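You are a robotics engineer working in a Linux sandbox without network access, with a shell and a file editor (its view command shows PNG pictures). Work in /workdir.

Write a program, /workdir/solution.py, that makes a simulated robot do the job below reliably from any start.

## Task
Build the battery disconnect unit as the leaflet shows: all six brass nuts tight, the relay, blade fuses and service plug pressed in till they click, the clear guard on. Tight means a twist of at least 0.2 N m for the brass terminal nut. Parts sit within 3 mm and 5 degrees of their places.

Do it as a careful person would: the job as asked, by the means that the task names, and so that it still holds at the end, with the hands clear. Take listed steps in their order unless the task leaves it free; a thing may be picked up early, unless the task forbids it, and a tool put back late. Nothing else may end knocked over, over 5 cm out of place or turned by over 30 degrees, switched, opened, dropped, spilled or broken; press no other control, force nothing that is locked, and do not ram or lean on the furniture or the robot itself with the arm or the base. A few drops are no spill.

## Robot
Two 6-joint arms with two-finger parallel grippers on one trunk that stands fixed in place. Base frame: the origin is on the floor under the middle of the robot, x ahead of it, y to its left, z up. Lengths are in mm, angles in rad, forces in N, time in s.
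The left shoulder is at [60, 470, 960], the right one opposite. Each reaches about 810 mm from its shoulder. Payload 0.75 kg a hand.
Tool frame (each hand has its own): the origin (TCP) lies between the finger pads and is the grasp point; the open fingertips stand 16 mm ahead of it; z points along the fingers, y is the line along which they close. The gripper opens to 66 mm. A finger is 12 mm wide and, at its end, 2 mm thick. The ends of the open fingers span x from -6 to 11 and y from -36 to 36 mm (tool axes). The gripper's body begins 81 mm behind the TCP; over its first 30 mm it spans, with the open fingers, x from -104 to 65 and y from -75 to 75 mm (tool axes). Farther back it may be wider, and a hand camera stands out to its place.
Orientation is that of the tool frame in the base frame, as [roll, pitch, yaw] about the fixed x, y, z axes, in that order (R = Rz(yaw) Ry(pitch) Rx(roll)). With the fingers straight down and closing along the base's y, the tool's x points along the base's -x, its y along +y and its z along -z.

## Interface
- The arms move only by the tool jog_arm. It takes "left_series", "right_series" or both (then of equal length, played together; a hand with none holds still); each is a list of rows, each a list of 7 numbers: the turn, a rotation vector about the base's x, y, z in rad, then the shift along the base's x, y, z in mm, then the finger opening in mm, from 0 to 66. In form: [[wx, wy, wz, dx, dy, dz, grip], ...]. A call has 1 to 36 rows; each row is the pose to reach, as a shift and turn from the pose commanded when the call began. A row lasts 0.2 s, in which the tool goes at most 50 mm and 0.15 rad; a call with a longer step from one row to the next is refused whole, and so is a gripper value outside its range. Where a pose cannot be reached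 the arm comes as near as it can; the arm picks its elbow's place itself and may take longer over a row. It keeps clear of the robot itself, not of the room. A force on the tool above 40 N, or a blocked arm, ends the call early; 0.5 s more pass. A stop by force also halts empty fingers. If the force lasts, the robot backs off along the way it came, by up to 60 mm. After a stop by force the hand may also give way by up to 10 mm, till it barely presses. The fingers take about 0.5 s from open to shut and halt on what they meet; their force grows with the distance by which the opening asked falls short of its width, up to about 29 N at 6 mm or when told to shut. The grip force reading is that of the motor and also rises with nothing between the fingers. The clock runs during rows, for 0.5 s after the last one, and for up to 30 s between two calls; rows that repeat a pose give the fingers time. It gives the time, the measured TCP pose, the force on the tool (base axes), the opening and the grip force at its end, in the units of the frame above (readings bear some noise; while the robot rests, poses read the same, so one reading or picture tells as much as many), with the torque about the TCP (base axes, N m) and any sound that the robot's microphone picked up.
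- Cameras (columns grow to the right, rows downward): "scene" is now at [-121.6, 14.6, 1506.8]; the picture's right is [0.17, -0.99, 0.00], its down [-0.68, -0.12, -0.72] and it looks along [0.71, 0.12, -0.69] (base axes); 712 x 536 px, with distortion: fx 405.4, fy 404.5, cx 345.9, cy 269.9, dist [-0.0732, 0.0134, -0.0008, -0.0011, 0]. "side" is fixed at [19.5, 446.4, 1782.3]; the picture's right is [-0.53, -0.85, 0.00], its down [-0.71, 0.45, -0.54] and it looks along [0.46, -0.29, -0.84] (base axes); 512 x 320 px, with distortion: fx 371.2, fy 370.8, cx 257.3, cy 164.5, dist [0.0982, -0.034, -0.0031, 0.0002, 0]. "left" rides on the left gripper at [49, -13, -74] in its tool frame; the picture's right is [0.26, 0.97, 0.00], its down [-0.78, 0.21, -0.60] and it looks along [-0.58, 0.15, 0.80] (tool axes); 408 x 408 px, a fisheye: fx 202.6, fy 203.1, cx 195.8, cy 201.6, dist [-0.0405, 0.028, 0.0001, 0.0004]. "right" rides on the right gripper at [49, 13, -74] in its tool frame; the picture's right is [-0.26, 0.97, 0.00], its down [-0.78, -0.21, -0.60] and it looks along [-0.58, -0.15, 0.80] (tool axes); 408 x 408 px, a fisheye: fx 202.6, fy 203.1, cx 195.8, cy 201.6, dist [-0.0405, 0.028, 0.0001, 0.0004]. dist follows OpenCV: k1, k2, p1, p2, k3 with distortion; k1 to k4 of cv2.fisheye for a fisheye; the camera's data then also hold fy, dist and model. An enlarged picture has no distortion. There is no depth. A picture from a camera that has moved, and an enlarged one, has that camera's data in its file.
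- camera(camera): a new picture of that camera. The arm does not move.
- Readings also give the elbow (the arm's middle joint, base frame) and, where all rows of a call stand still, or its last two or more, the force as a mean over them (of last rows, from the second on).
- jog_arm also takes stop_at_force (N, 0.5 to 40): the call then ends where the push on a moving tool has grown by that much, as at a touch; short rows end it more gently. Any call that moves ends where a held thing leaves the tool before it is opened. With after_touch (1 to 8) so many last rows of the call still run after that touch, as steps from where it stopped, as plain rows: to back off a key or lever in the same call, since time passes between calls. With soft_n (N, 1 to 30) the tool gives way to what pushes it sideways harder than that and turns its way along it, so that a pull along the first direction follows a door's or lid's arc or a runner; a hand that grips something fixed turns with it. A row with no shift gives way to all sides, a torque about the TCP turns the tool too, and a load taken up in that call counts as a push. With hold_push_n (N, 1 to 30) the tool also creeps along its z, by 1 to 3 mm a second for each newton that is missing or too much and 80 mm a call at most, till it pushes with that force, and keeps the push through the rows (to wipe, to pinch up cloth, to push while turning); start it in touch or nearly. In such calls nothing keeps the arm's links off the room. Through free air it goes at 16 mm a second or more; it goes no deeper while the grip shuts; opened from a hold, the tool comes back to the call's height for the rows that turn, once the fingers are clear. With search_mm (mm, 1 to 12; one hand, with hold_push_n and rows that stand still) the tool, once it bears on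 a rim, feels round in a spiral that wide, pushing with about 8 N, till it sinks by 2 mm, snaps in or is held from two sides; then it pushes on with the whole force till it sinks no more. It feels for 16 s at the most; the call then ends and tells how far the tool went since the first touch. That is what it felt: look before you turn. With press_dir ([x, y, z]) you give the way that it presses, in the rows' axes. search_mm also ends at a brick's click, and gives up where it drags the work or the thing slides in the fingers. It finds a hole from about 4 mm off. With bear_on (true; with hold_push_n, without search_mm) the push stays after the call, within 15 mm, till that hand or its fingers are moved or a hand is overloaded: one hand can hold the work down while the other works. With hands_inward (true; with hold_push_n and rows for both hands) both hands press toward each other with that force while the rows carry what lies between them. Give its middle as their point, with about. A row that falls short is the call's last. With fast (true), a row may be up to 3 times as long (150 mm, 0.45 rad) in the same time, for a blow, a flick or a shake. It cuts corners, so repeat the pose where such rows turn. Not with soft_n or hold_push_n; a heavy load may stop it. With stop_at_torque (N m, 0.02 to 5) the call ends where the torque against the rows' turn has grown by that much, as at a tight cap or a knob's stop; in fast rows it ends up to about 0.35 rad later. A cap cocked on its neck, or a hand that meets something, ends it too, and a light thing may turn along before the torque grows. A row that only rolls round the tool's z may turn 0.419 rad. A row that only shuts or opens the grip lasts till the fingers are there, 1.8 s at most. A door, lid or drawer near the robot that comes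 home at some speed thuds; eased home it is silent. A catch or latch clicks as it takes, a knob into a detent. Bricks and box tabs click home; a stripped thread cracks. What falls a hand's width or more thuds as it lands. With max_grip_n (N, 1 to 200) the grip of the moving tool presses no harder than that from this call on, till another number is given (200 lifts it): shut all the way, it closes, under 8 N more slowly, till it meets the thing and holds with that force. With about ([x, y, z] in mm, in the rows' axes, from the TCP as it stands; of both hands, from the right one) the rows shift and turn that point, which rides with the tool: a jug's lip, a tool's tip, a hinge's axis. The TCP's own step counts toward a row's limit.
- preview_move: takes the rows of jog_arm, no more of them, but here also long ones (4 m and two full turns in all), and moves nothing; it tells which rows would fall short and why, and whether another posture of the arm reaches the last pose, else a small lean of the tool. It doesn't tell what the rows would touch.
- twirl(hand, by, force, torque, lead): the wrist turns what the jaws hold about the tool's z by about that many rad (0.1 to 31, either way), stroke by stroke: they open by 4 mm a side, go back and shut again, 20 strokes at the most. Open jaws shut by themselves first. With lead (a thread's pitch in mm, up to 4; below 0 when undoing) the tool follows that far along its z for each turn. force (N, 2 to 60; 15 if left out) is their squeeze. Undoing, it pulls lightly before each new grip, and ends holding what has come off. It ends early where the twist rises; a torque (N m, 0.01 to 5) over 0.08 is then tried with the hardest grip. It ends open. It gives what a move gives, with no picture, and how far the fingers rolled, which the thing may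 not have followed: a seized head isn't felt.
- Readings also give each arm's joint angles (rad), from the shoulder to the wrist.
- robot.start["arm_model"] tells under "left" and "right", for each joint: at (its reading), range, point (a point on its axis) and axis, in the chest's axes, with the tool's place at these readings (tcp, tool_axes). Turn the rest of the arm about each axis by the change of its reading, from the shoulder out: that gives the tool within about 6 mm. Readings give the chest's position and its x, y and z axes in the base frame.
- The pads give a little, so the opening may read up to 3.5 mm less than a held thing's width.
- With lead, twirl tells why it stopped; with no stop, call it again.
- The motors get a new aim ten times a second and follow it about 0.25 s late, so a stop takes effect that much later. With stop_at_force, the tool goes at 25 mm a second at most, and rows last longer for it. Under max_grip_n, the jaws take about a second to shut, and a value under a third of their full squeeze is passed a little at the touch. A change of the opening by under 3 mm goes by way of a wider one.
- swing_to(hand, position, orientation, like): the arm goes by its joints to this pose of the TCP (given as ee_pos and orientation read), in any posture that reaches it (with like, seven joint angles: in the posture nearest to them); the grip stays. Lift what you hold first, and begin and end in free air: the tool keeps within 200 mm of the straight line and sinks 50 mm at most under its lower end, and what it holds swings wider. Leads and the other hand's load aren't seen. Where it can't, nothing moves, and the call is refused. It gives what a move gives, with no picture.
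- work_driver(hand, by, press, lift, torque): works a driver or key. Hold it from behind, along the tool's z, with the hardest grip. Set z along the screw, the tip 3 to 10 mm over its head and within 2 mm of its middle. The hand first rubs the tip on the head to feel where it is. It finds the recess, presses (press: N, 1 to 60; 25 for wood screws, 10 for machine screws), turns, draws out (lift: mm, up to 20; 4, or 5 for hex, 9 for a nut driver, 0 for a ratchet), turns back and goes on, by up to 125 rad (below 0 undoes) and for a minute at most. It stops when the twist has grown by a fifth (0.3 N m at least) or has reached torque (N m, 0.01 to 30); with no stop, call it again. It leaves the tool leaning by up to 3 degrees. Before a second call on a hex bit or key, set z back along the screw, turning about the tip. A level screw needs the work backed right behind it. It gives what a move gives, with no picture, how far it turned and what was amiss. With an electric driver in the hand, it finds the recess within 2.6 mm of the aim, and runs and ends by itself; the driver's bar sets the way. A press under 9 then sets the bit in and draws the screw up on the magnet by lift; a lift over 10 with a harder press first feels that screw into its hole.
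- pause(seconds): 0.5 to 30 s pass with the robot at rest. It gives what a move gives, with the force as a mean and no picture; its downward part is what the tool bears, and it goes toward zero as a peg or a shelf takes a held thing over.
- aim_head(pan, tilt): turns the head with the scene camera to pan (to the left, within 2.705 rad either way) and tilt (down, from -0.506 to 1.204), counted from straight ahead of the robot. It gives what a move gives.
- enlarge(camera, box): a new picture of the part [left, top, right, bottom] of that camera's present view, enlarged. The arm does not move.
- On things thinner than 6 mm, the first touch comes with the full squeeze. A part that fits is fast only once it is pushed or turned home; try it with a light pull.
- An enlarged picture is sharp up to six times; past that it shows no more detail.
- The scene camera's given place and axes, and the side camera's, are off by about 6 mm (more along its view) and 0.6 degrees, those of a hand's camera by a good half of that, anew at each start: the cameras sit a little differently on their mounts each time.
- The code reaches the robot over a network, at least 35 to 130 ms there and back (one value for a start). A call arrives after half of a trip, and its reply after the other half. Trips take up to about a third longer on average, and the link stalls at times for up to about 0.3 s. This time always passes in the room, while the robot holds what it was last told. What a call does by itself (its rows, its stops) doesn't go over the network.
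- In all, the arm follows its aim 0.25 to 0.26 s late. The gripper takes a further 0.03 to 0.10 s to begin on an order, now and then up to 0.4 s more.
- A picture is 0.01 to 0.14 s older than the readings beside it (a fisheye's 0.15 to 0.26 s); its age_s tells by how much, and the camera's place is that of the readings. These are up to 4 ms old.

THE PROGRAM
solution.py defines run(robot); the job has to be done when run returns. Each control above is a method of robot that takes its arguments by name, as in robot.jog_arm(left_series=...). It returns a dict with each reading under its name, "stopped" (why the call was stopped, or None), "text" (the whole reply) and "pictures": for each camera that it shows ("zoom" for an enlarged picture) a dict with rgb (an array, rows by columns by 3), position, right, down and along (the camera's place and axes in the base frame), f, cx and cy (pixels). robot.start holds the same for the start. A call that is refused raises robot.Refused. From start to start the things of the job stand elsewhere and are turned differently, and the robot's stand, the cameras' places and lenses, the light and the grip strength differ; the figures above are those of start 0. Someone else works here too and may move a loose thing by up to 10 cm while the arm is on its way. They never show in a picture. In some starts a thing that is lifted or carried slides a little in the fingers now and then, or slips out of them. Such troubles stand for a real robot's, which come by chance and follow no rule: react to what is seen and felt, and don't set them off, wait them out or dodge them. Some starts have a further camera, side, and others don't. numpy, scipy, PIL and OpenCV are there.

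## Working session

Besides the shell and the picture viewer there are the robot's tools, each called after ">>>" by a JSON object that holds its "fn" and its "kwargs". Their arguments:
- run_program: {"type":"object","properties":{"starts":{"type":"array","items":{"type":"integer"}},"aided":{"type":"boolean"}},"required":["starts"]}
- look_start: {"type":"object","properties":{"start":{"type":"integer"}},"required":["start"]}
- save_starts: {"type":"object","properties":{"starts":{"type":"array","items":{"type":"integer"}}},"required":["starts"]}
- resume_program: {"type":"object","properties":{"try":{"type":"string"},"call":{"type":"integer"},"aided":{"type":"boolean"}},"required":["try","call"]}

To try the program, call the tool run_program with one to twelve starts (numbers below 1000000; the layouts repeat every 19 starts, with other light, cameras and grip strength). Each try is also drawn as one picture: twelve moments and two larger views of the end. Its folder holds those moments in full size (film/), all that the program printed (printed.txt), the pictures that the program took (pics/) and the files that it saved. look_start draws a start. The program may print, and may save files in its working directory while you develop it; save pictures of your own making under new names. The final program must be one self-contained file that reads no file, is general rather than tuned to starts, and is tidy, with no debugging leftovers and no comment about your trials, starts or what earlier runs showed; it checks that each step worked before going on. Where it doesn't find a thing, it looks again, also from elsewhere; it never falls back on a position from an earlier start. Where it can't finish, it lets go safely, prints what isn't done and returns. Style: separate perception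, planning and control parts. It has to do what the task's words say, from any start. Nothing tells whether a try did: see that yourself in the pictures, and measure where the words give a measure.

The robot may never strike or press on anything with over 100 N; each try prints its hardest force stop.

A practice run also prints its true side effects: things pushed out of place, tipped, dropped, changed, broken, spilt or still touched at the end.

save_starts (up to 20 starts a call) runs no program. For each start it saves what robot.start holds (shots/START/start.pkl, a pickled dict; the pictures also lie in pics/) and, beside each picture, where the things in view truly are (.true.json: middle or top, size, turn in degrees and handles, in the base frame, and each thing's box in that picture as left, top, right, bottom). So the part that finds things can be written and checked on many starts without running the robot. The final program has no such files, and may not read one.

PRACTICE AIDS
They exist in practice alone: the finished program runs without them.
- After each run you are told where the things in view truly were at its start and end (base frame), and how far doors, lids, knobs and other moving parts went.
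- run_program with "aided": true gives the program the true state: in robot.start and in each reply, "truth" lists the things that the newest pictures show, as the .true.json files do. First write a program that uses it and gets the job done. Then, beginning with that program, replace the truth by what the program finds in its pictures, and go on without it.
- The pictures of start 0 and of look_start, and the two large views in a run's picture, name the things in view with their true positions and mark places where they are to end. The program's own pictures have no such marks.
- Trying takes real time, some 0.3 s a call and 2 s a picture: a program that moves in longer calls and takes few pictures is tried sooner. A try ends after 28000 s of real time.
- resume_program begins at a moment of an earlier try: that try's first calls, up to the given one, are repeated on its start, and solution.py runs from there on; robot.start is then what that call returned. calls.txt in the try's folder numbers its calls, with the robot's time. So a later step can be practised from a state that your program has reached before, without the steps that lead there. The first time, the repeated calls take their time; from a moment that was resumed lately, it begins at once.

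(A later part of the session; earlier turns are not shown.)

```bash
cd /workdir; cat src/e_search.py src/f_world.py
```

```text
from c_fitting import *  # build: drop
from d_models import *  # build: drop
from scipy import ndimage  # build: import

# ----------------------------------------------------------------------------
# Perception: seeking things by their colours
# ----------------------------------------------------------------------------

# Colours as they compare with the bench's: lightness (log), hue (degrees from orange toward green) and saturation.
TINTS = {
    "bench": ((-0.7, 0.15), None, (0, 0.04)), "mat": ((-1.1, -0.3), None, (0, 0.06)),
    "black": ((-3.0, -1.0), None, (0, 0.2)), "slate": ((-1.6, -0.4), None, (0, 0.25)),
    "steel": ((-1.0, 0.5), (170, 270), (0.03, 0.16)), "white": ((-0.9, 0.6), (-15, 15), (0.08, 0.18)),
    "cream": ((-0.7, 0.6), (0, 16), (0.16, 0.3)), "brass": ((-1.5, 0.5), (12, 18), (0.55, 2.0)),
    "yellow": ((-1.1, 0.4), (18, 25), (0.9, 2.4)), "copper": ((-1.3, 0.1), (-6, 0), (0.65, 1.15)),
    "orange": ((-1.3, 0.2), (-2, 7), (1.15, 2.6)), "red": ((-1.8, -0.1), (-34, -22), (0.8, 2.0)),
    "green": ((-1.4, 0.2), (95, 120), (0.4, 1.2)), "blue": ((-1.5, 0.2), (175, 195), (0.5, 1.5)),
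}


def outside(values, bounds):
    return np.maximum(0, np.maximum(bounds[0] - values, values - bounds[1]))


class Colouring:
    """How much each place of a picture looks like each material, on a grid with about a millimetre between its cells."""

    def __init__(self, picture, bench_z):
        self.picture = picture
        ray = picture.rays(picture.size / 2)[0]
        distance = (picture.pose[2, 3] - bench_z) / max(-ray[2], 0.35) * max(ray @ picture.pose[:3, 2], 0.5)
        self.stride = max(1, round(picture.focal[0] / distance))
        self.cell = self.stride * distance / picture.focal[0]
        self.pixels = np.stack(np.meshgrid(*(np.arange(0, n, self.stride, np.float32) for n in picture.size)), -1)
        colours = picture.sample(self.pixels, max(2, self.stride))
        self.valid = (colours.sum(-1) > 0) & picture.contains(self.pixels, 1)
        self.logs, self.glare = np.log(colours + 12), colours[..., :2].min(-1) > 228
        self.rays = np.vstack([picture.rays(row).astype(np.float32) for row in self.pixels])
        self.claimed = np.zeros(self.valid.shape, bool)
        self.light = self.hue = self.saturation = None
        self._likeness = {}

    def level(self, z, every=1):
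        """Where the cells lie if they are at the height z."""
        rays, eye = self.rays.reshape(*self.valid.shape, 3)[::every, ::every], self.picture.pose[:3, 3].astype(np.float32)
        return eye + rays * np.float32(z - eye[2]) / np.minimum(rays[..., 2:], -1e-3)

    def balance(self, bench):
        """Takes the colours relative to the bench's, given as logs."""
        r, g, b = np.moveaxis(self.logs - bench.astype(np.float32), -1, 0)
        self.light = (r + g + b) / 3
        self.hue, self.saturation = np.degrees(np.arctan2(g - (r + b) / 2, r - b)), np.hypot(r - b, g - (r + b) / 2)
        self._likeness = {}

    def like(self, name):
        if name not in self._likeness:
            light, hue, saturation = TINTS[name]
            miss = (outside(self.light, light) / 0.15) ** 2 + (outside(self.saturation, saturation) / (0.02 + 0.1 * self.saturation)) ** 2
            if hue:
                turn = outside(np.abs((self.hue - np.mean(hue) + 180) % 360 - 180), (0, np.ptp(hue) / 2))
                miss += (np.radians(turn) * self.saturation / (0.025 + 0.025 * self.saturation)) ** 2
            if name in ("brass", "white"):
                miss = np.where(self.glare & ((self.saturation > 0.1) | (name == "white")), np.minimum(miss, 1.0), miss)
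            self._likeness[name] = (np.exp(-0.5 * miss) * self.valid).astype(np.float32)
        return self._likeness[name]

    def evidence(self, material, window):
        """From -1 to 1: how much the cells speak for this material rather than for the bench or a mat."""
        name = list(COLOURS)[material]
        plain = np.maximum(self.like("bench")[window], self.like("mat")[window])
        if name not in TINTS:
            return np.zeros_like(plain)
        like = self.like(name)[window]
        weight = 0.5 if name in ("black", "steel", "slate") else 1.0
        value = weight * (like - plain * (1 - 0.5 * like) - 0.35 * (1 - like) * (1 - plain))
        return np.where(self.claimed[window] | ~self.valid[window], np.float32(-0.1), value)

    def covered(self, body):
        return np.isfinite(body.cast(self.picture.pose[:3, 3], self.rays)[0]).reshape(self.claimed.shape)

    def claim(self, body):
        """Sets aside the cells that a known thing accounts for."""
        far, piece = body.cast(self.picture.pose[:3, 3], self.rays)
        material = np.where(np.isfinite(far), body.shape.material.astype(np.int8)[piece], -1).reshape(self.claimed.shape)
        for m in np.unique(material[material >= 0]):
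            name = list(COLOURS)[m]
            if name in TINTS and name != "mat":
                near = cv2.dilate((material == m).astype(np.uint8), np.ones((5, 5))) > 0
                self.claimed |= near & ((self.like(name) > 0.1) | (self.saturation < 0.3) & (material == m))

    def seeds(self, kind, region, most):
        """The pixels round which the kind's marks show best."""
        score = region.astype(np.float32)
        for name, radius in kind.marks:
            blur, mask = radius / self.cell, self.like(name) * ~self.claimed
            coarse = cv2.resize(mask, None, fx=1 / 3, fy=1 / 3, interpolation=cv2.INTER_AREA)
            share = cv2.resize(cv2.GaussianBlur(coarse, (0, 0), blur / 3), mask.shape[::-1])
            score *= share * (share > 0.12) if name == kind.marks[0][0] else np.minimum(1, share * radius / 1.5)
        peaks = np.argwhere((score == ndimage.maximum_filter(score, int(2 * kind.marks[0][1] / self.cell) | 1)) & (score > 0.04))
        return [self.pixels[v, u].astype(float) for v, u in peaks[np.argsort(-score[tuple(peaks.T)])][:most]]


class Looks:
    """How a kind looks from all round: for each direction, points on what shows of it, their materials and the area it covers."""

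    POINTS = 150
    _known = {}

    def __init__(self, kind):
        self.shape, n = kind.plain, 140
        height, turn = 1 - (2 * np.arange(n) + 1) / n, np.arange(n) * 2.39996
        self.directions = np.c_[np.sqrt(1 - height ** 2) * np.cos(turn), np.sqrt(1 - height ** 2) * np.sin(turn), height]
        self.points, self.materials = np.zeros((n, self.POINTS, 3), np.float32), np.zeros((n, self.POINTS), int)
        self.areas, self.anchors = np.zeros(n), np.zeros((n, 3))
        self.anchor_material = MATERIAL[kind.marks[0][0]]

    @classmethod
    def of(cls, kind):
        if kind not in cls._known:
            cls._known[kind] = cls(kind)
        return cls._known[kind]

    def nearest(self, directions):
        index = (directions @ self.directions.T).argmax(1)
        for k in np.unique(index[self.areas[index] == 0]):
            self._draw(k)
        return index

    def _draw(self, k):
        shape, direction = self.shape, self.directions[k]
        across = rotation_between(UP, direction)[:, :2] @ rot_z(0.4)[:2, :2]
        grid, cell = np.linspace(-shape.radius, shape.radius, int(np.clip(shape.radius, 36, 130)), retstep=True)
        eye = shape.middle + 1200 * direction
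        rays = unit(shape.middle + np.stack(np.meshgrid(grid, grid), -1).reshape(-1, 2) @ across.T - eye)
        far, piece = shape.cast(eye, rays)
        hit = np.flatnonzero(np.isfinite(far))
        points, materials = eye + rays[hit] * far[hit, None], shape.material[piece[hit]]
        anchor = materials == self.anchor_material
        some = np.linspace(0, len(hit) - 1, self.POINTS).astype(int)
        self.points[k], self.materials[k], self.areas[k] = points[some], materials[some], len(hit) * cell ** 2
        self.anchors[k] = points[anchor].mean(0) if anchor.any() else shape.middle


class Search:
    """The poses of one kind that best account for the colours round a seed."""

    def __init__(self, colouring, kind, seed, floor_z):
        self.colouring, self.kind, self.looks, self.floor_z = colouring, kind, Looks.of(kind), floor_z
        self.eye, self.ray = colouring.picture.pose[:3, 3], colouring.picture.rays(seed)[0]
        self.random = np.random.default_rng(0)
        reach = int((2 if kind is CHASSIS else 1.3) * kind.shape.radius / colouring.cell) + 15
        self.corner = np.maximum(0, (seed / colouring.stride).astype(int) - reach)
        window = tuple(slice(c, c + 2 * reach + 1) for c in self.corner[::-1])
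        materials = np.unique(kind.plain.material)
        self.layer = np.searchsorted(materials, np.arange(len(COLOURS)))
        self.evidence = [colouring.evidence(m, window) for m in materials]
        self._blur(0.6)

    def _blur(self, mm):
        maps = [cv2.GaussianBlur(e, (0, 0), max(0.5, mm / self.colouring.cell)) for e in self.evidence]
        self.maps = np.pad(maps, ((0, 0), (1, 1), (1, 1)), constant_values=-0.2)

    def _judge(self, R, aims):
        """For rotations, with the anchor on the rays aims: the positions, the mean evidence and the area."""
        index = self.looks.nearest(-np.einsum("nij,ni->nj", R, aims))
        anchors = np.einsum("nij,nj->ni", R, self.looks.anchors[index])
        height = self.floor_z - (R[:, 2] @ self.kind.shape.hull.T).min(1) + anchors[:, 2]
        positions = self.eye + aims * ((height - self.eye[2]) / np.minimum(aims[:, 2], -0.1))[:, None] - anchors
        pixels = self.colouring.picture.project(self.looks.points[index] @ R.transpose(0, 2, 1) + positions[:, None])
        cells = np.clip(np.rint(pixels / self.colouring.stride - self.corner + 1).astype(int), 0, np.array(self.maps.shape[:0:-1]) - 1)
        return positions, self.maps[self.layer[self.looks.materials[index]], cells[..., 1], cells[..., 0]].mean(1), self.looks.areas[index]

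    def _distinct(self, R, worth, count, angle):
        chosen, open_ = [], np.argsort(-worth)
        while len(open_) and len(chosen) < count:
            chosen.append(open_[0])
            alike = np.einsum("nij,sij->ns", R[open_], R[open_[0]] @ self.kind.turns).max(1)
            open_ = open_[alike < 1 + 2 * math.cos(angle)]
        return np.array(chosen)

    def _worth(self, R, aims):
        positions, mean, area = self._judge(R, aims)
        steady = np.exp(-(1 - np.abs(R[:, 2]).max(1)) / 0.01)
        return positions, mean, area * (mean + 0.02 * steady)

    def run(self, count=4):
        """A few distinct poses, each with its mean evidence, the best first."""
        yaws = np.array([rot_z(a) for a in np.arange(0, 360, 4 if self.kind.level else 12) * DEG])
        R = yaws
        if not self.kind.level:
            sides = [rot_x(k * math.pi / 2) for k in range(4)] + [rot_y(k * math.pi / 2) for k in (-1, 1)]
            R = np.vstack([yaws @ side for side in sides] + [Rotation.random(400, random_state=0).as_matrix()])
        aims = np.tile(self.ray, (len(R), 1))
        distance = (self.floor_z - self.eye[2]) / min(self.ray[2], -0.1)
        free = np.array([0, 0, 0.3]) if self.kind.level else np.ones(3)
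        rounds = ((16, 0.2, 0.18 * self.kind.shape.radius, 3.0), (12, 0.15, 3.0, 2.0), (10, 0.1, 1.5, 1.2), (8, 0.06, 1.0, 0.8), (6, 0.04, 0.6, 0.6))
        self._blur(3.0)
        positions, mean, worth = self._worth(R, aims)
        for kept, turn, slide, blur in rounds:
            best = np.repeat(self._distinct(R, worth, kept, 0.4), 28)
            size = self.random.random((len(best), 1)) * 1.3 * (np.arange(len(best)) % 28 > 0)[:, None]
            R = Rotation.from_rotvec(turn * free * size * self.random.standard_normal((len(best), 3))).as_matrix() @ R[best]
            aims = unit(aims[best] + slide / distance * size * self.random.standard_normal((len(best), 3)))
            self._blur(blur)
            positions, mean, worth = self._worth(R, aims)
            if kept == 12 and mean.max() < 0.15:
                self._blur(0.6)
                return []
        best = self._distinct(R, worth, count, 0.4)
        return [(make_pose(R[k], positions[k]), mean[k]) for k in best if worth[k] > 0.6 * worth[best[0]] > 0]

    def mean_evidence(self, T):
        index = self.looks.nearest(unit(apply(inverse(T), self.eye))[None])[0]
        cells = self.colouring.picture.project(apply(T, self.looks.points[index])) / self.colouring.stride - self.corner + 1
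        cells = np.clip(np.rint(cells).astype(int), 0, np.array(self.maps.shape[:0:-1]) - 1)
        return float(self.maps[self.layer[self.looks.materials[index]], cells[:, 1], cells[:, 0]].mean()), self.looks.areas[index]
from e_search import *  # build: drop

# ----------------------------------------------------------------------------
# Perception: what stands where on the bench
# ----------------------------------------------------------------------------
# The bench's frame lies midway between the two mats: x to the right, y to the back.

USUAL_BENCH_Z = 740.0
TRAY_X = (-305.0, 305.0)
BENCH_X, BENCH_Y = (-610.0, 600.0), (-214.0, 350.0)
LEAFLET = Shape([box((-214, 214), (166, 330), (0, 330), "white", edges=False)])
TUB = Shape([box((595, 900), (60, 400), (0, 130), "white", edges=False)])


def stitched(tiles, wide):
    """One picture out of enlarged parts of the picture wide, each brought to its brightness."""
    f = float(np.median([t["f"] for t in tiles]))
    corners = np.array([(np.array([(0, 0), t["rgb"].shape[1::-1]]) - (t["cx"], t["cy"])) * f / t["f"] for t in tiles])
    low, size = corners[:, 0].min(0), (corners[:, 1].max(0) - corners[:, 0].min(0)).astype(int)
    rgb, whole = np.zeros((size[1], size[0], 3), np.uint8), Picture(wide)
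    for tile in tiles:
        part = Picture(tile)
        grid = np.stack(np.meshgrid(*(np.linspace(10, n - 10, 30) for n in part.size)), -1)
        there = whole.project(part.pose[:3, 3] + 1000 * part.rays(grid)).reshape(grid.shape)
        gain = np.median((whole.sample(there) + 1) / (part.sample(grid, 4) + 1), (0, 1))
        scale = f / tile["f"]
        warp = np.c_[np.eye(2) * scale, -low - 0.5 - part.centre * scale]
        cv2.warpAffine(np.clip(part.rgb * gain, 1, 255).astype(np.uint8), warp, tuple(size), dst=rgb,
                       flags=cv2.INTER_CUBIC, borderMode=cv2.BORDER_TRANSPARENT)
    return dict(tiles[0], rgb=rgb, f=f, fy=f * tiles[0].get("fy", tiles[0]["f"]) / tiles[0]["f"], cx=-low[0], cy=-low[1])


class World:
    """The bench and the things on it."""

    def __init__(self):
        self.bench_z = USUAL_BENCH_Z
        self.head = self.bench = self.chassis = None
        self.trays, self.furniture, self.things = [], [], []

    def bodies(self, without=()):
        return [b for b in [self.chassis, *self.trays, *self.things] if b is not None and b not in without]

    def move_chassis(self, pose):
        for thing in self.things:
            if thing.place:
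                thing.pose = pose @ inverse(self.chassis.pose) @ thing.pose
        self.chassis.pose = pose

    def of_kind(self, kind):
        return [thing for thing in self.things if thing.kind is kind]

    def ground(self, points):
        """The height of the bench, a mat or the chassis' plate under each point."""
        z = np.full(points.shape[:-1], self.bench_z)
        for body, height in [(tray, MAT) for tray in self.trays] + [(self.chassis, FLOOR)] * (self.chassis is not None):
            local = apply(inverse(body.pose), points)[..., :2]
            z[(np.abs(local) < body.shape.bounds[1, :2]).all(-1)] = self.bench_z + height
        return z

    def on_bench(self, points, margin=0.0):
        x, y = np.moveaxis(apply(inverse(self.bench), points)[..., :2], -1, 0)
        return (x > BENCH_X[0] + margin) & (x < BENCH_X[1] - margin) & (y > BENCH_Y[0] + margin) & (y < BENCH_Y[1] - margin)

    def lowered(self, shape, T, ray):
        """The pose slid along ray till the shape rests on the ground."""
        points = apply(T, shape.points)
        return shift(*ray * (points[:, 2] - self.ground(points)).min() / max(-ray[2], 0.2)) @ T

    def lay_out(self, picture):
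        """Finds the chassis and the mats in the head's picture, and corrects the camera's pose so that they lie level."""
        self.head, colouring = picture.frame, Colouring(picture, self.bench_z)
        x, y, _ = np.moveaxis(colouring.level(self.bench_z, 4), -1, 0)
        logs = colouring.logs[::4, ::4][(x > 380) & (x < 650) & (np.abs(y) < 560) & colouring.valid[::4, ::4]]
        light = logs.mean(1)
        colouring.balance(np.median(logs[(light > np.percentile(light, 78)) & (light < np.percentile(light, 92))], 0))
        self.bench = self._find_mats(colouring)
        self.trays = [Thing(kind, self.bench @ shift(x)) for kind, x in zip(TRAYS, TRAY_X)]
        found = self.candidates(colouring, CHASSIS)
        if not found:
            return None
        self.chassis = found[0][1].expect((3, 3, 25), (1.0 * DEG, 1.0 * DEG, 2 * DEG))
        Fit([(picture, self.chassis)], [self.chassis], [self.chassis], 1500).run((4, 2, 1), search=True)
        seen = self.chassis.pose
        level = make_pose(rot_z(yaw_of(seen)), seen[:3, 3])
        picture.frame.pose = level @ inverse(seen) @ picture.frame.pose
        self.chassis.pose, self.bench_z = level, level[2, 3]
        self.bench = self._find_mats(colouring)
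        for tray, x in zip(self.trays, TRAY_X):
            tray.pose = self.bench @ shift(x)
            Fit([(picture, tray)], [tray.expect((5, 5, 0.5), (1e-3, 1e-3, 1.5 * DEG))], self.bodies(), 800).run((6, 3, 2), search=True)
        bodies = [body.expect((2, 2, 0.02), (1e-5, 1e-5, DEG), make_pose(rot_z(yaw_of(body.pose)), [*body.pose[:2, 3], self.bench_z]))
                  for body in self.bodies()]
        Fit([(picture, body) for body in bodies], [picture.frame.expect(2, 0.2 * DEG)] + bodies, bodies, 2000).run((2, 1))
        left, right = (tray.pose[:3, 3] for tray in self.trays)
        self.bench = make_pose(rot_z(math.atan2(*(right - left)[1::-1])), (left + right) / 2)
        self.furniture = [Body(shape, self.bench) for shape in (LEAFLET, TUB)]
        return self.chassis

    def _find_mats(self, colouring):
        """The bench's frame: where two dark rectangles lie in light surroundings."""
        cell, best = 4.0, (-np.inf, None)
        u, v = np.meshgrid(np.arange(-470, 471, cell), np.arange(-190, 191, cell))
        beyond = np.maximum(np.abs(np.abs(u) - TRAY_X[1]) - 140, np.abs(v) - 165)
        kernel = (((beyond < 0) & (beyond > -20)) * 1.0 - ((beyond > 0) & (beyond < 20))).astype(np.float32)
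        dark = np.clip(-colouring.light / 0.4, 0, 1) * 2 - 1
        dark = (dark * colouring.valid * (colouring.saturation < 0.12)).astype(np.float32)
        x, y = np.meshgrid(np.arange(-720, 721, cell), np.arange(-400, 401, cell))
        for yaw in np.arange(-110, -69, 2) * DEG:
            T = make_pose(rot_z(yaw), (530, 0, self.bench_z))
            cells = colouring.picture.project(apply(T, np.stack([x, y, np.full_like(x, MAT)], -1))) / colouring.stride
            match = cv2.matchTemplate(cv2.remap(dark, cells.astype(np.float32), None, cv2.INTER_LINEAR), kernel, cv2.TM_CCORR)
            row, column = np.unravel_index(match.argmax(), match.shape)
            if match.max() > best[0]:
                best = match.max(), T @ shift(x[row, column] - u[0, 0], y[row, column] - v[0, 0])
        return best[1]

    def coloured(self, picture, others):
        """The picture's colouring, balanced where the bench or a mat should show, with what others account for set aside."""
        colouring = Colouring(picture, self.bench_z)
        some = np.s_[::5, ::5]
        ground, logs = colouring.level(self.bench_z, 5).reshape(-1, 3), colouring.logs[some].reshape(-1, 3)
        eye = picture.pose[:3, 3]
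        _, material, index = cast_rays(self.bodies() + self.furniture + others, eye, unit(ground - eye))
        mat = material == MATERIAL["mat"]
        plain = (mat | (index < 0) & self.on_bench(ground, 10)) & colouring.valid[some].ravel()
        logs = (logs + 0.5 * mat[:, None])[plain] if plain.sum() > 20 else logs
        colouring.balance(np.median(logs, 0) + np.percentile(logs.mean(1), 60) - np.median(logs.mean(1)))
        for body in others:
            colouring.claim(body)
        return colouring

    def candidates(self, colouring, kind, others=(), near=None):
        """Likely things of a kind in the picture, as (merit, thing), the best first. near: (point, distance) to which the search keeps."""
        lifted = colouring.level(self.bench_z + MAT + kind.plain.middle[2], 4)
        x, y = np.moveaxis(apply(inverse(self.bench), lifted)[..., :2], -1, 0)
        allowed = self.on_bench(lifted, -15) & ((np.abs(x) > 214) | (y < 165))
        if near:
            allowed &= np.linalg.norm((lifted - near[0])[..., :2], axis=-1) < near[1]
        allowed = cv2.resize(allowed.astype(np.uint8), colouring.valid.shape[::-1], interpolation=cv2.INTER_NEAREST) > 0
        found = []
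        for seed in colouring.seeds(kind, allowed, 4 if near else 2 * kind.count + 8):
            search = self.search_at(colouring, kind, seed)
            guesses = [T for T, mean in search.run(2 if kind.level else 4) if mean > 0.2 or kind is CHASSIS]
            if guesses:
                found.append(self.best_of(kind, guesses, [colouring.picture], list(others), search))
        return sorted(found, key=lambda f: -f[0])

    def search_at(self, colouring, kind, pixel):
        floor_z = self.bench_z if kind is CHASSIS else float(self.ground(colouring.picture.on_level(pixel, self.bench_z + 15))[0])
        return Search(colouring, kind, pixel, floor_z)

    def best_of(self, kind, guesses, pictures, others, search=None):
        """Fits each guess, the best one's look-alikes, and the nearest poses of rest. Gives the merit of the best, and it as a thing."""
        judge = functools.partial(self._judge, kind, pictures, others, search)
        tried = [judge(T) for T in guesses]
        _, merit, best = max(tried, key=lambda t: t[0])
        if merit > 0.08 and not kind.level:
            tried += [judge(T) for T in kind.look_alikes(best.pose)]
            for _, _, thing in sorted(tried, key=lambda t: -t[0])[:2]:
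                R = thing.pose[:3, :3]
                axis = R[:, np.abs(R[2]).argmax()]
                if abs(axis[2]) > math.cos(28 * DEG):
                    tried.append(judge(turned_about(thing.pose, rotation_between(axis * np.sign(axis[2]), UP), thing.middle()), True))
        return max(tried, key=lambda t: t[0])[1:]

    def _judge(self, kind, pictures, others, search, start, resting=False):
        """Fits a guess to the pictures' edges. Gives its rank among other guesses, its merit, and the thing."""
        thing, fit, by_hand = Thing(kind, start), None, norm(pictures[-1].pose[:3, 3] - start[:3, 3]) < 450
        tilt, yaw = (2 * DEG, 3 * DEG) if kind.level else (1.5 * DEG if resting else 10 * DEG, 10 * DEG)
        for searching, steps in ((True, (1.8, 0.9) if kind.level or by_hand else (0.9,)), (False, (0.6, 0.25) if by_hand else (0.9, 0.3))):
            ray = unit(thing.middle() - self.head.pose[:3, 3])
            if kind is not CHASSIS and not by_hand:
                thing.pose = self.lowered(kind.shape, thing.pose, ray)
            thing.expect(4, (tilt, tilt, yaw), make_pose(start[:3, :3], thing.pose[:3, 3]) if resting else None)
            thing.weight[:3, :3] -= np.outer(ray, ray) * (1 / 4 ** 2 - 1 / 10 ** 2) * (kind is CHASSIS or by_hand)
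            fit = Fit([(picture, thing) for picture in pictures], [thing], others + [thing], 250).run(steps, searching, thing.middle())
        quality = np.mean([share for share, count in (fit.quality(picture=picture) for picture in pictures) if count > 10] or [0])
        mean, area = search.mean_evidence(thing.pose) if search else (0.6, 1)
        merit = quality * max(mean, 0) * self._plausible(thing)
        odds = (1.1 if resting else 1) * (0.85 if thing.pose[2, 2] < -0.5 and kind is not MAIN_FUSE else 1)
        thing.debug = quality, mean, fit  # build: drop
        return quality * merit * area ** 0.5 * odds, merit, thing

    def _plausible(self, thing):
        """Near 1 round the kit; less toward the back of the bench, and for a thing that would stick in the leaflet."""
        x, y, _ = apply(inverse(self.bench), thing.corners()).T
        sunk = max(0, (y - LEAFLET.bounds[0, 1] - 8)[np.abs(x) < 205].max(initial=0)) * (thing.kind is not GUARD)
        return math.exp(-0.5 * (max(0, y.mean() - 230) / 70) ** 2 - 0.5 * (sunk / 8) ** 2)

    def find(self, picture, kinds, others=(), near=None):
        """Seeks the things of these kinds that are missing, and adds those that it finds."""
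        known = self.bodies() + list(others)
        colouring = self.coloured(picture, known)
        for least in (0.3, 0.2, 0.12):
            missing = [kind for kind in kinds if len(self.of_kind(kind)) < kind.count]
            found = [c for kind in missing for c in self.candidates(colouring, kind, known, near) if c[0] > least]
            for merit, thing in sorted(found, key=lambda c: -c[0] * c[1].shape.radius ** 0.5):
                covered = colouring.covered(Body(thing.kind.plain, thing.pose))
                if len(self.of_kind(thing.kind)) < thing.kind.count and colouring.claimed[covered].mean() < 0.4:
                    self.things.append(thing)
                    known.append(thing)
                    colouring.claim(thing)
                    thing.round = least  # build: drop
```

```bash
cd /workdir; cat src/g_control.py src/h_sight.py src/j_skills.py
```

```text
from b_kinematics import *  # build: drop
from c_fitting import *  # build: drop
from d_models import *  # build: drop

# ----------------------------------------------------------------------------
# Control: moving a soft arm to where it truly is wanted
# ----------------------------------------------------------------------------

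WIDEST = 66.0
MOST_ROWS = 36


class Trouble(Exception):
    """A step did not go as planned."""


class Link:
    """The calls to the robot, and its latest readings."""

    def __init__(self, robot):
        self.robot, self.readings, self.lenses = robot, robot.start, robot.start["pictures"]
        self.sounds = []
        self.calls = 0  # build: drop

    def call(self, name, **arguments):
        self.calls += 1  # build: drop
        try:
            reply = getattr(self.robot, name)(**arguments)
        except self.robot.Refused as refusal:
            raise Trouble(f"the robot refused {name}: {refusal}") from None
        self.sounds += [line for line in reply["text"].splitlines() if "sound" in line]
        if "left_ee_pos" in reply:
            self.readings = reply
        return reply

    def shot(self, camera, bounds=None):
        if bounds is None:
            return self.call("camera", camera=camera)["pictures"][camera]
        return self.call("enlarge", camera=camera, box=[int(round(b)) for b in bounds])["pictures"]["zoom"]

    def tool(self, side):
        R = Rotation.from_euler("xyz", self.readings[side + "_orientation"]).as_matrix()
        return make_pose(R, self.readings[side + "_ee_pos"])


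class Arm:
    """One arm. A joint rests short of its command by its friction and load, so commands lead the joints' way by that much."""

    STIFFNESS = 1e3 * np.array([43.0, 265.0, 227.0, 10.0, 37.0, 10.4])             # N mm for each rad

    def __init__(self, link, side):
        self.link, self.side, self.chain = link, side, Chain(side)
        camera = inverse(link.tool(side)) @ Picture.stated_pose(link.lenses[side])
        self.model = Calibration(self.chain, camera)
        self.command = None
        self.way = np.ones(6)      # +1 or -1: the way in which each joint last moved
        self.opening = WIDEST
        self.held = None        # a thing, and its pose in the tool frame

    def joints(self):
        return self.chain.solve(self.link.tool(self.side))

    def pose(self):
        return self.model.pose(self.joints())

    def eye(self):
        return self.pose() @ self.model.mount()

    def bodies(self, q=None, opening=None):
        """The upper arm, the forearm, the palm and the two fingers."""
        upper, fore, tool = self.model.links(self.joints() if q is None else q)
        return [Body(UPPER_ARM_SHAPE, upper), Body(FOREARM_SHAPE, fore)] + hand_bodies(self.side, tool, self.width() if opening is None else opening)

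    def width(self):
        return self.link.readings[self.side + "_gripper_width"]

    def force(self):
        return np.array(self.link.readings[self.side + "_ft_force"])

    def give(self, q, force, torque=(0, 0, 0)):
        """How far the joints give way when the tool exerts this force (N) and torque (N mm)."""
        return self.chain.jacobian(q).T @ np.r_[force, torque] / self.STIFFNESS

    def lead(self, q, way):
        upper, fore, tool = self.chain.links(q)
        out = np.array([math.cos(q[0]), self.chain.sign * math.sin(q[0]), 0])
        wrist, forearm, hand = (fore[:3, 3] - upper[:3, 3]) @ out / 100, FOREARM * fore[:3, 2] @ out / 100, WRIST_TO_TOOL * tool[:3, 2] @ out / 100
        sag = np.array([0, 0.55 - 5.37 * wrist, -1.9 - 1.74 * (forearm + 0.3 * hand), 0, -hand, 0])
        friction = np.array([1.6, 7.4 + 2.69 * wrist, 7.2, 0.5, 3.0, 1.0])
        return 1e-3 * (sag + way * friction) + self.give(q, UP * (self.held[0].kind.weight if self.held else 0))

    def resync(self):
        """Makes the commanded pose known, as it is neither at the start nor after a stop."""
        self.command = self.joints() + self.lead(self.joints(), 0)
        T = self.chain.pose(self.command)
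        self.link.call("swing_to", hand=self.side, position=T[:3, 3].tolist(),
                       orientation=Rotation.from_matrix(T[:3, :3]).as_euler("xyz").tolist())

    def send(self, commands, openings=None, **options):
        """Commands these joint angles, a row each; a step that is too long for a row is cut up."""
        openings = [self.opening] * len(commands) if openings is None else openings
        steps, last = [], self.command
        for command, opening in zip(commands, openings):
            command = np.clip(command, JOINT_RANGE[:, 0] + 0.005, JOINT_RANGE[:, 1] - 0.005)
            step = self.chain.jacobian((last + command) / 2) @ (command - last)
            count = int(max(norm(step[:3]) / 44, norm(step[3:]) / (0.138 if norm((command - last)[:5]) > 1e-9 else 0.41))) + 1
            steps += [(last + (command - last) * (k + 1) / count, float(np.clip(opening, 0, WIDEST))) for k in range(count)]
            last = command
        for first in range(0, len(steps), MOST_ROWS):
            origin, batch = self.chain.pose(self.command), steps[first:first + MOST_ROWS]
            rows = [np.roll(difference(self.chain.pose(q), origin), 3).tolist() + [opening] for q, opening in batch]
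            reply = self.link.call("jog_arm", **{self.side + "_series": rows}, **options)
            __import__("rig").log_move(self, batch, options, reply)  # build: drop
            self.command, self.opening = batch[-1]
            if self.held:
                self.held[0].pose = self.pose() @ self.held[1]
            if reply["stopped"]:
                self.resync()
                return reply["stopped"]
        return None

    def commands_for(self, targets):
        """The commands under which the joints pass through these angles."""
        commands, farthest = [], self.joints()
        for target in targets:
            moves = ((target - farthest) * self.way > 0) | (np.abs(target - farthest) > 0.0015)
            self.way = np.where(moves, np.where(target > farthest, 1.0, -1.0), self.way)
            farthest = np.where(moves, target, farthest)
            commands.append(target + self.lead(target, self.way))
        return np.array(commands)

    def follow(self, targets, openings=None, pushes=0.0, **options):
        stop = self.send(self.commands_for(targets) + pushes, openings, **options)
        if stop:
            raise Trouble(f"the {self.side} arm was stopped: {stop}")

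    def paced(self, waypoints, speed):
        """Joint angles, one set for each row, along waypoints at up to speed (mm/s), with a soft start and end."""
        points = np.array([self.joints()] + list(waypoints))
        steps = [self.chain.jacobian((a + b) / 2) @ (b - a) for a, b in zip(points, points[1:])]
        way = np.r_[0, np.cumsum([max(norm(s[:3]), 300 * norm(s[3:]), 1e-6) for s in steps])]
        count = int(way[-1] / (0.2 * speed)) + 2
        pace = np.minimum(1, np.minimum(np.arange(count) + 1, np.arange(count)[::-1] + 1) / 2)
        at = np.cumsum(pace) / pace.sum() * way[-1]
        return list(np.array([np.interp(at, way, column) for column in points.T]).T)

    def glide(self, waypoints, speed=190.0, opening=None):
        """Goes through joint waypoints."""
        targets = self.paced(waypoints, speed)
        self.follow(targets + targets[-1:], None if opening is None else [opening] * (len(targets) + 1))

    def line(self, *poses):
        """Joint waypoints along straight lines from where the tool is through poses."""
        waypoints, last = [], self.pose()
        for T in poses:
            step = difference(T, last)
            count = int(max(norm(step[:3]) / 5, norm(step[3:]) / 0.05)) + 1
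            waypoints += [nudge(last, step * (k + 1) / count) for k in range(count)]
            last = T
        return list(self.model.solve(np.array(waypoints)))

    def settle(self, T, within=1.3, tries=3):
        """Each command lands with an error of its own: goes to T again till the readings say that the tool is near."""
        aim = T
        for _ in range(tries):
            miss = difference(T, self.pose())
            if norm(miss[:3]) < within:
                break
            aim = nudge(aim, 0.35 * miss)
            self.follow([self.model.solve(aim)] * 2)

    def press(self, T, force):
        """Goes on to the pose T, and bears down there with this force."""
        targets = self.paced(self.line(T), 15)
        shares = np.r_[np.zeros(len(targets)), np.linspace(0, 1, int(force / 2.5) + 2), 1]
        self.follow(targets + targets[-1:] * (len(shares) - len(targets)), pushes=shares[:, None] * self.give(targets[-1], -force * UP))

    def ease(self, q=None):
        """Takes the push off the joints, so that they stay where they are, or creep toward q."""
        q = self.joints() if q is None else q
        self.send([q + self.lead(q, 0)])

    def grip(self, opening, **options):
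        """Moves only the fingers."""
        self.send([self.command], [opening], **options)
from f_world import *  # build: drop
from g_control import *  # build: drop

# ----------------------------------------------------------------------------
# Perception: taking pictures and measuring in them
# ----------------------------------------------------------------------------

HEAD_AIM = dict(pan=0.0, tilt=0.85)
SURVEYED = np.array(list(itertools.product((235, 880), (-690, 690), (740, 800))), float)


class Eyes:
    """The head's camera, which stays as it is aimed, and the cameras of the hands."""

    def __init__(self, link, world, arms):
        self.link, self.world, self.arms = link, world, arms
        self.head = None

    def robot(self):
        return [body for arm in self.arms for body in arm.bodies()]

    def scene(self):
        return self.world.bodies() + self.world.furniture + self.robot()

    def survey(self):
        """One sharp picture of the whole bench."""
        if self.head is None:
            self.link.call("aim_head", **HEAD_AIM)
        wide = self.link.shot("scene")
        self.head = self.head or Frame(Picture.stated_pose(wide))
        picture = Picture(wide, self.head)
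        pixels = np.clip(picture.project(SURVEYED), 0, picture.size)
        tile = np.round(picture.size / 5.5)
        starts = [np.linspace(a, b - t, int((b - a - t) / (t - 12)) + 2) for a, b, t in zip(pixels.min(0), pixels.max(0), tile)]
        tiles = [self.link.shot("scene", (u, v, u + tile[0], v + tile[1])) for v in starts[1] for u in starts[0]]
        return Picture(stitched(tiles, wide), self.head)

    def _close_up(self, camera, frame, points, margin):
        lens = Picture(self.link.lenses[camera], frame)
        pixels = np.clip(lens.project((points[:, None] + margin * np.vstack([np.eye(3), -np.eye(3)])).reshape(-1, 3)), 0, lens.size)
        size = lens.size * np.clip((np.ptp(pixels, axis=0) / lens.size).max(), 1 / 6, 1)
        if size[0] > 0.55 * lens.size[0]:
            return Picture(self.link.shot(camera), frame)
        low = np.clip((pixels.min(0) + pixels.max(0) - size) / 2, 0, lens.size - size)
        return Picture(self.link.shot(camera, np.r_[low, low + size]), frame)

    def from_head(self, points, margin=10.0):
        return self._close_up("scene", self.head, points, margin)

    def from_hand(self, arm, points=None, margin=5.0, frame=None):
        """The hand's picture of these points, or its whole picture."""
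        frame = frame or Frame(arm.eye())
        return Picture(self.link.shot(arm.side), frame) if points is None else self._close_up(arm.side, frame, points, margin)

    def take_bearings(self, arm):
        """Finds where the hand's camera is from the chassis and the mats, and corrects the arm's model. Tells whether it could."""
        q, frame = arm.joints(), Frame(arm.eye())
        doubt = arm.model.doubt(q)
        frame.belief, frame.weight = frame.pose.copy(), np.linalg.inv(2 * doubt)
        wide, marks = self.from_hand(arm, frame=frame), [self.world.chassis] + self.world.trays
        pairs, scene = [(wide, body) for body in marks], self.scene()
        if np.trace(doubt[3:, 3:]) > DEG ** 2:
            for step in (3, 2):
                Fit(pairs, [frame], scene, 400).run((step,), search=True)
        Fit(pairs, [frame], scene, 600).run((2, 1))
        close = self.from_hand(arm, apply(self.world.chassis.pose, [(-60, -75, 30), (60, -75, 30), (0, 36, 60)]), frame=frame)
        frame.expect(3, DEG)
        fit = Fit(pairs + [(close, self.world.chassis)], [frame], scene, 900).run((1, 1))
        quality, count = fit.quality(self.world.chassis)
        self.last = fit, quality, count  # build: drop
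        if quality > 0.3 and count > 100:
            arm.model.learn(q, frame.pose, frame.covariance)
            return True
        return False

    def share_seen(self, frame, body, points=None):
        """The share of a body, or of some points, that nothing else hides from a camera."""
        points = apply(body.pose, body.shape.cloud[::len(body.shape.cloud) // 60 + 1]) if points is None else points
        sight = points - frame.pose[:3, 3]
        far = cast_rays([other for other in self.scene() if other is not body], frame.pose[:3, 3], unit(sight))[0]
        return float(np.mean(far > np.linalg.norm(sight, axis=1) - 3))

    def inspect(self, thing, arm=None):
        """Measures anew where a loose thing lies, from the head and, if given, from a hand. Tells whether it is still about there."""
        others, kind = [body for body in self.scene() if body is not thing], thing.kind
        pictures, search, guesses = [], None, [thing.pose]
        if arm is None or self.share_seen(self.head, thing) > 0.5:
            pictures.append(self.from_head(thing.corners(), 15))
            colouring = self.world.coloured(pictures[0], others)
            search = self.world.search_at(colouring, kind, pictures[0].project(apply(thing.pose, kind.plain.middle)))
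        if arm:
            pictures.append(self.from_hand(arm, thing.corners(), 10))
        merit, seen = self.world.best_of(kind, guesses, pictures, others, search)
        self.note(seen.debug[2], f"inspect {kind.name} {merit:.2f}")  # build: drop
        across = norm(np.cross(seen.middle() - thing.middle(), unit(thing.middle() - self.head.pose[:3, 3])))
        if merit > 0.1 and (arm or across > 2.5 or kind.off(seen.pose, thing.pose)[1] > 8 * DEG):
            thing.pose = kind.nearest(seen.pose, thing.pose)
        return merit > 0.1

    def _with_head(self, thing, points, pictures):
        """Adds the head's picture of these points if enough of the thing shows. Gives the frames that are then free."""
        if self.share_seen(self.head, thing) < 0.25:
            return []
        pictures.append(self.from_head(points, 15))
        pictures[-1].frame = Frame(self.head.pose).expect(0.7, 0.01 * DEG)
        return [pictures[-1].frame]

    def see_held(self, arm, spread=2.0):
        """Measures how the thing lies in the hand. Tells whether it is there."""
        thing, tool = arm.held[0], arm.pose()
        pictures = [self.from_hand(arm, thing.corners(), 3 * spread)]
        free = [thing] + self._with_head(thing, thing.corners(), pictures)
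        for searching, steps in ((True, (0.5 * spread, 0.5)), (False, (0.4, 0.2))):
            thing.expect((spread, 1, spread), np.array([1, 2, 1]) * spread * DEG, axes=tool[:3, :3])
            fit = Fit([(picture, thing) for picture in pictures], free, self.scene(), 400).run(steps, searching, thing.middle())
        self.note(fit, f"held {thing.kind.name}")  # build: drop
        arm.held = thing, inverse(tool) @ thing.pose
        return fit.quality()[0] > 0.25

    def see_seat(self, arm, sights):
        """Measures the held thing and the chassis together, round these points. Gives the chassis' pose as the arm's model sees it."""
        thing, tool, frame = arm.held[0], arm.pose(), Frame(arm.eye())
        pictures = [self.from_hand(arm, point[None], 22, frame) for point in sights if self.share_seen(frame, thing, point + 12 * np.vstack([np.eye(3), -np.eye(3)])) > 0.3]
        pictures.append(self.from_hand(arm, frame=frame))
        chassis = Thing(CHASSIS, self.world.chassis.pose).expect(1.0, 0.2 * DEG)
        thing.expect((0.7, 0.4, 0.7), np.array([0.7, 1.5, 0.7]) * DEG, axes=tool[:3, :3])
        free = [thing, chassis] + self._with_head(thing, sights, pictures)
        scene = [chassis if body is self.world.chassis else body for body in self.scene()]
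        fit = Fit(list(itertools.product(pictures, (thing, chassis))), free, scene, 400).run((0.5, 0.25, 0.2), at=thing.middle())
        self.note(fit, f"seat {thing.kind.name}")  # build: drop
        arm.held = thing, inverse(tool) @ thing.pose
        return chassis.pose

    def see_chassis(self, spread=2.0):
        """Measures anew, from the head, where the chassis stands."""
        chassis = Thing(CHASSIS, self.world.chassis.pose)
        picture = self.from_head(chassis.corners(), 3 * spread)
        scene = [chassis if body is self.world.chassis else body for body in self.scene()]
        for searching, size in ((True, spread), (False, 1.0)):
            chassis.expect((size, size, 0.02), (1e-5, 1e-5, 0.5 * size * DEG))
            fit = Fit([(picture, chassis)], [chassis], scene, 1200).run((max(1, size / 2), 0.6), searching, chassis.middle())
        self.note(fit, "chassis")  # build: drop
        if fit.quality()[0] > 0.25:
            self.world.move_chassis(chassis.pose)
        return fit.quality()[0] > 0.25

    def note(self, fit, text):  # build: drop
        import rig  # build: drop
        rig.show(fit, text)  # build: drop
from i_planning import *  # build: drop

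# ----------------------------------------------------------------------------
# Control: the skills
# ----------------------------------------------------------------------------


class Worker:
    """The robot at its bench."""

    def __init__(self, robot):
        self.link, self.world = Link(robot), World()
        self.arms = [Arm(self.link, side) for side in SIDES]
        self.eyes, self.planner = Eyes(self.link, self.world, self.arms), Planner(self.world, self.arms)

    @staticmethod
    def rest_posture(arm):
        return arm.chain.solve(make_pose(tool_axes(0, 0, math.pi), (270, -610 * arm.chain.sign, 1020)))

    def clear_view(self):
        """Takes both arms out of the head's view, before anything is known of the bench."""
        for arm in self.arms:
            arm.resync()
            arm.glide([self.planner.lifted(arm, arm.joints(), 1020), self.rest_posture(arm)])

    def travel(self, arm, q, opening=None):
        opening = arm.opening if opening is None else opening
        arm.glide(self.planner.route(arm, q, max(opening, arm.width()), arm.held), 120 if arm.held else 190, opening)

    def park(self, arm):
        if np.abs(arm.joints() - self.rest_posture(arm)).max() > 0.1:
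            self.travel(arm, self.rest_posture(arm))

    def calibrate(self, arm, views=9):
        """Looks at the chassis from the postures in which the arm's model is least sure."""
        lookouts = self.planner.lookouts(arm)
        for _ in range(2 * views):
            if len(arm.model.sightings) >= views or not lookouts:
                break
            if arm.model.sightings:
                k = np.argmax([np.linalg.slogdet(arm.model.doubt(q))[1] - 0.15 * norm(q - arm.joints()) for q in lookouts])
            else:
                k = np.argmin([arm.model.pose(q)[2, 2] + abs(q[3]) + abs(q[5]) / 3 for q in lookouts])
            self.travel(arm, lookouts.pop(k), WIDEST)
            self.eyes.take_bearings(arm)
        if len(arm.model.sightings) < 4:
            raise Trouble(f"the {arm.side} hand's camera could not find the chassis")
        self.park(arm)

    def make_way(self, arm):
        for other in self.arms:
            if other is not arm:
                self.park(other)

    def take(self, thing, move):
        """Picks a thing up. Tells whether it lay as the move was planned for."""
        arm, planned = move.arm, thing.pose
        self.make_way(arm)
        self.travel(arm, arm.model.solve(raised(planned @ move.hold, HOVER)), move.opening)
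        if not self.eyes.inspect(thing, arm):
            raise Trouble(f"the {thing.kind.name} is not where it was")
        far, turn = thing.kind.off(thing.pose, planned)
        print("take: off", far, turn / DEG)  # build: drop
        if far > 4 or turn > 8 * DEG:
            return False
        T = thing.pose @ move.hold
        arm.glide(arm.line(raised(T, HOVER - 8), T), 40)
        arm.settle(T)
        print("at grasp", difference(arm.pose(), T) * [1, 1, 1, 57, 57, 57])  # build: drop
        grasped = inverse(arm.pose()) @ thing.pose
        arm.grip(0)
        print("width", arm.width(), move.width, self.link.readings[arm.side + "_finger_force"])  # build: drop
        if not -5 < arm.width() - move.width < 3:
            raise Trouble(f"the fingers did not close on the {thing.kind.name}")
        centre = apply(grasped @ move.hold, PINCH)
        arm.held = thing, shift(y=-centre[1]) @ turned_about(grasped, rotation_between((grasped @ move.hold)[:3, 1], Y_AXIS), centre)
        arm.glide(arm.line(raised(arm.pose(), HOVER)), 60)
        before = arm.held[1]  # build: drop
        if not self.eyes.see_held(arm):
            raise Trouble(f"the {thing.kind.name} is not in the hand")
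        print("in hand", difference(arm.held[1], before) * [1, 1, 1, 57, 57, 57], arm.width())  # build: drop
        return True

    def let_go(self, arm, play=3.0):
        """Opens the fingers and draws the hand up."""
        arm.held = None
        arm.grip(arm.width() + 2 * play + 3)
        self.back_off(arm)

    def back_off(self, arm):
        T = arm.pose()
        heights = [by for by in np.arange(10, HOVER + 1, 5) if joint_slack(arm.model.solve(raised(T, by))) > -0.1]
        arm.glide(arm.line(raised(T, max(heights, default=10))), 60)

    def set_down(self, arm, pose):
        thing, grasp = arm.held
        T = pose @ inverse(grasp)
        self.travel(arm, arm.model.solve(raised(T, 25)))
        arm.glide(arm.line(raised(T, -1.0)), 35)
        self.let_go(arm)
        self.eyes.inspect(thing, arm)
        print("set down", thing.kind.off(thing.pose, pose))  # build: drop

    def aim(self, arm, goal, height, sights):
        """Brings the held thing to so far over its goal on the chassis. Gives the chassis' pose as the arm's model sees it."""
        chassis = self.world.chassis.pose
        self.travel(arm, arm.model.solve(chassis @ shift(z=height + 12) @ goal @ inverse(arm.held[1])))
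        for _ in range(3):
            T = chassis @ shift(z=height) @ goal @ inverse(arm.held[1])
            arm.glide(arm.line(T), 30)
            chassis = self.eyes.see_seat(arm, apply(chassis @ goal, sights))
            change = difference(chassis @ shift(z=height) @ goal @ inverse(arm.held[1]), T)
            print("aim", change * [1, 1, 1, 57, 57, 57], difference(chassis, self.world.chassis.pose) * [1, 1, 1, 57, 57, 57])  # build: drop
            if norm(change[:3]) < 1.5 and norm(change[3:]) < 1.5 * DEG:
                break
        return chassis

    def enter(self, arm, chassis, goal, place):
        """Lowers the held thing onto its place, a little aside at each new attempt. Tells whether it went in."""
        for k in range(8):
            aside = shift(*0.45 * math.sqrt(k) * np.array([math.cos(2.4 * k), math.sin(2.4 * k)]))
            above, below = (chassis @ aside @ shift(z=place.depth + z) @ goal @ inverse(arm.held[1]) for z in (3.5, -place.entered - 3.5))
            arm.glide(arm.line(above, below), 12)
            off = difference(inverse(chassis) @ arm.held[0].pose, goal)
            print("enter", k, place.depth, off * [1, 1, 1, 57, 57, 57], arm.force())  # build: drop
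            if off[2] < place.depth - place.entered:
                return True
        return False

    def seat(self, arm, goal, place):
        """Puts the held thing into its place and lets go of it."""
        thing = arm.held[0]
        chassis = self.aim(arm, goal, place.depth + 5, place.sights)
        if not self.enter(arm, chassis, goal, place):
            raise Trouble(f"the {place.name} did not go in")
        if place.kind is not NUT:
            for force in (0, 6, 12, 18, 24) if place.clicks else (2,):
                self.link.sounds.clear()
                arm.press(chassis @ goal @ inverse(arm.held[1]), force)
                print("press", force, difference(inverse(chassis) @ thing.pose, goal) * [1, 1, 1, 57, 57, 57], arm.force(), self.link.sounds)  # build: drop
                if any("click" in sound for sound in self.link.sounds):
                    break
        arm.ease()
        self.let_go(arm)
        self.eyes.inspect(thing, arm)
        print("seated", place.name, difference(inverse(chassis) @ thing.pose, goal) * [1, 1, 1, 57, 57, 57])  # build: drop
        thing.place = place

    def screw(self, nut):
        """Turns a nut that sits on its stud, stroke by stroke, till it is tight."""
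        end = (self.world.chassis.pose @ nut.place.pose)[:3, 3]
        arm, poses = self.planner.strokes(nut, end)
        upright = tilt_of(poses[0]) > math.pi - 0.01
        print("strokes", arm.side, len(poses), 180 - tilt_of(poses[0]) / DEG)  # build: drop
        self.make_way(arm)
        self.travel(arm, arm.model.solve(raised(shift(*nut.pose[:3, 3]) @ poses[0], 25)), NUT_OPENING)
        self.eyes.inspect(nut, arm)
        centre, turns = nut.pose[:3, 3].copy(), (len(poses) - 1) * 7.5 / 360
        arm.glide(arm.line(shift(*centre) @ poses[0]), 40)
        for k in range(int(9 / turns) + 1):
            stroke = arm.model.solve(shift(*centre) @ poses)
            if upright:
                arm.ease(stroke[0])
            start = arm.pose()  # build: drop
            arm.grip(0)
            width = arm.width()  # build: drop
            stop = arm.send(self._sweep(arm, stroke, upright), stop_at_torque=0.25)
            print(k, stop, width, arm.width(), (difference(start, shift(*centre) @ poses[0]))[:3], (difference(arm.pose(), shift(*centre) @ poses[-1]) * [1, 1, 1, 57, 57, 57]), self.link.readings[arm.side + "_ft_torque"])  # build: drop
            if stop:
                break
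            arm.grip(NUT_OPENING)
            centre[2] = max(centre[2] - PITCH * turns, end[2])
            arm.send(self._sweep(arm, arm.model.solve(shift(*centre) @ poses)[::-1], upright))
        for _ in range(3):  # build: drop
            T = turned_about(arm.pose(), rot_z(-0.06), centre)  # build: drop
            arm.follow([arm.model.solve(T)] * 3)  # build: drop
            print("   more", difference(arm.pose(), T) * [1, 1, 1, 57, 57, 57], self.link.readings[arm.side + "_ft_torque"], arm.width())  # build: drop
        arm.ease()
        self.let_go(arm)
        self.eyes.inspect(nut, arm)
        print("screwed", nut.pose[:3, 3] - end, self.link.sounds)  # build: drop

    @staticmethod
    def _sweep(arm, stroke, upright):
        if not upright:
            return arm.commands_for(list(stroke[1:]) + [stroke[-1]])
        return [np.r_[arm.command[:5], stroke[-1, 5]]]
```

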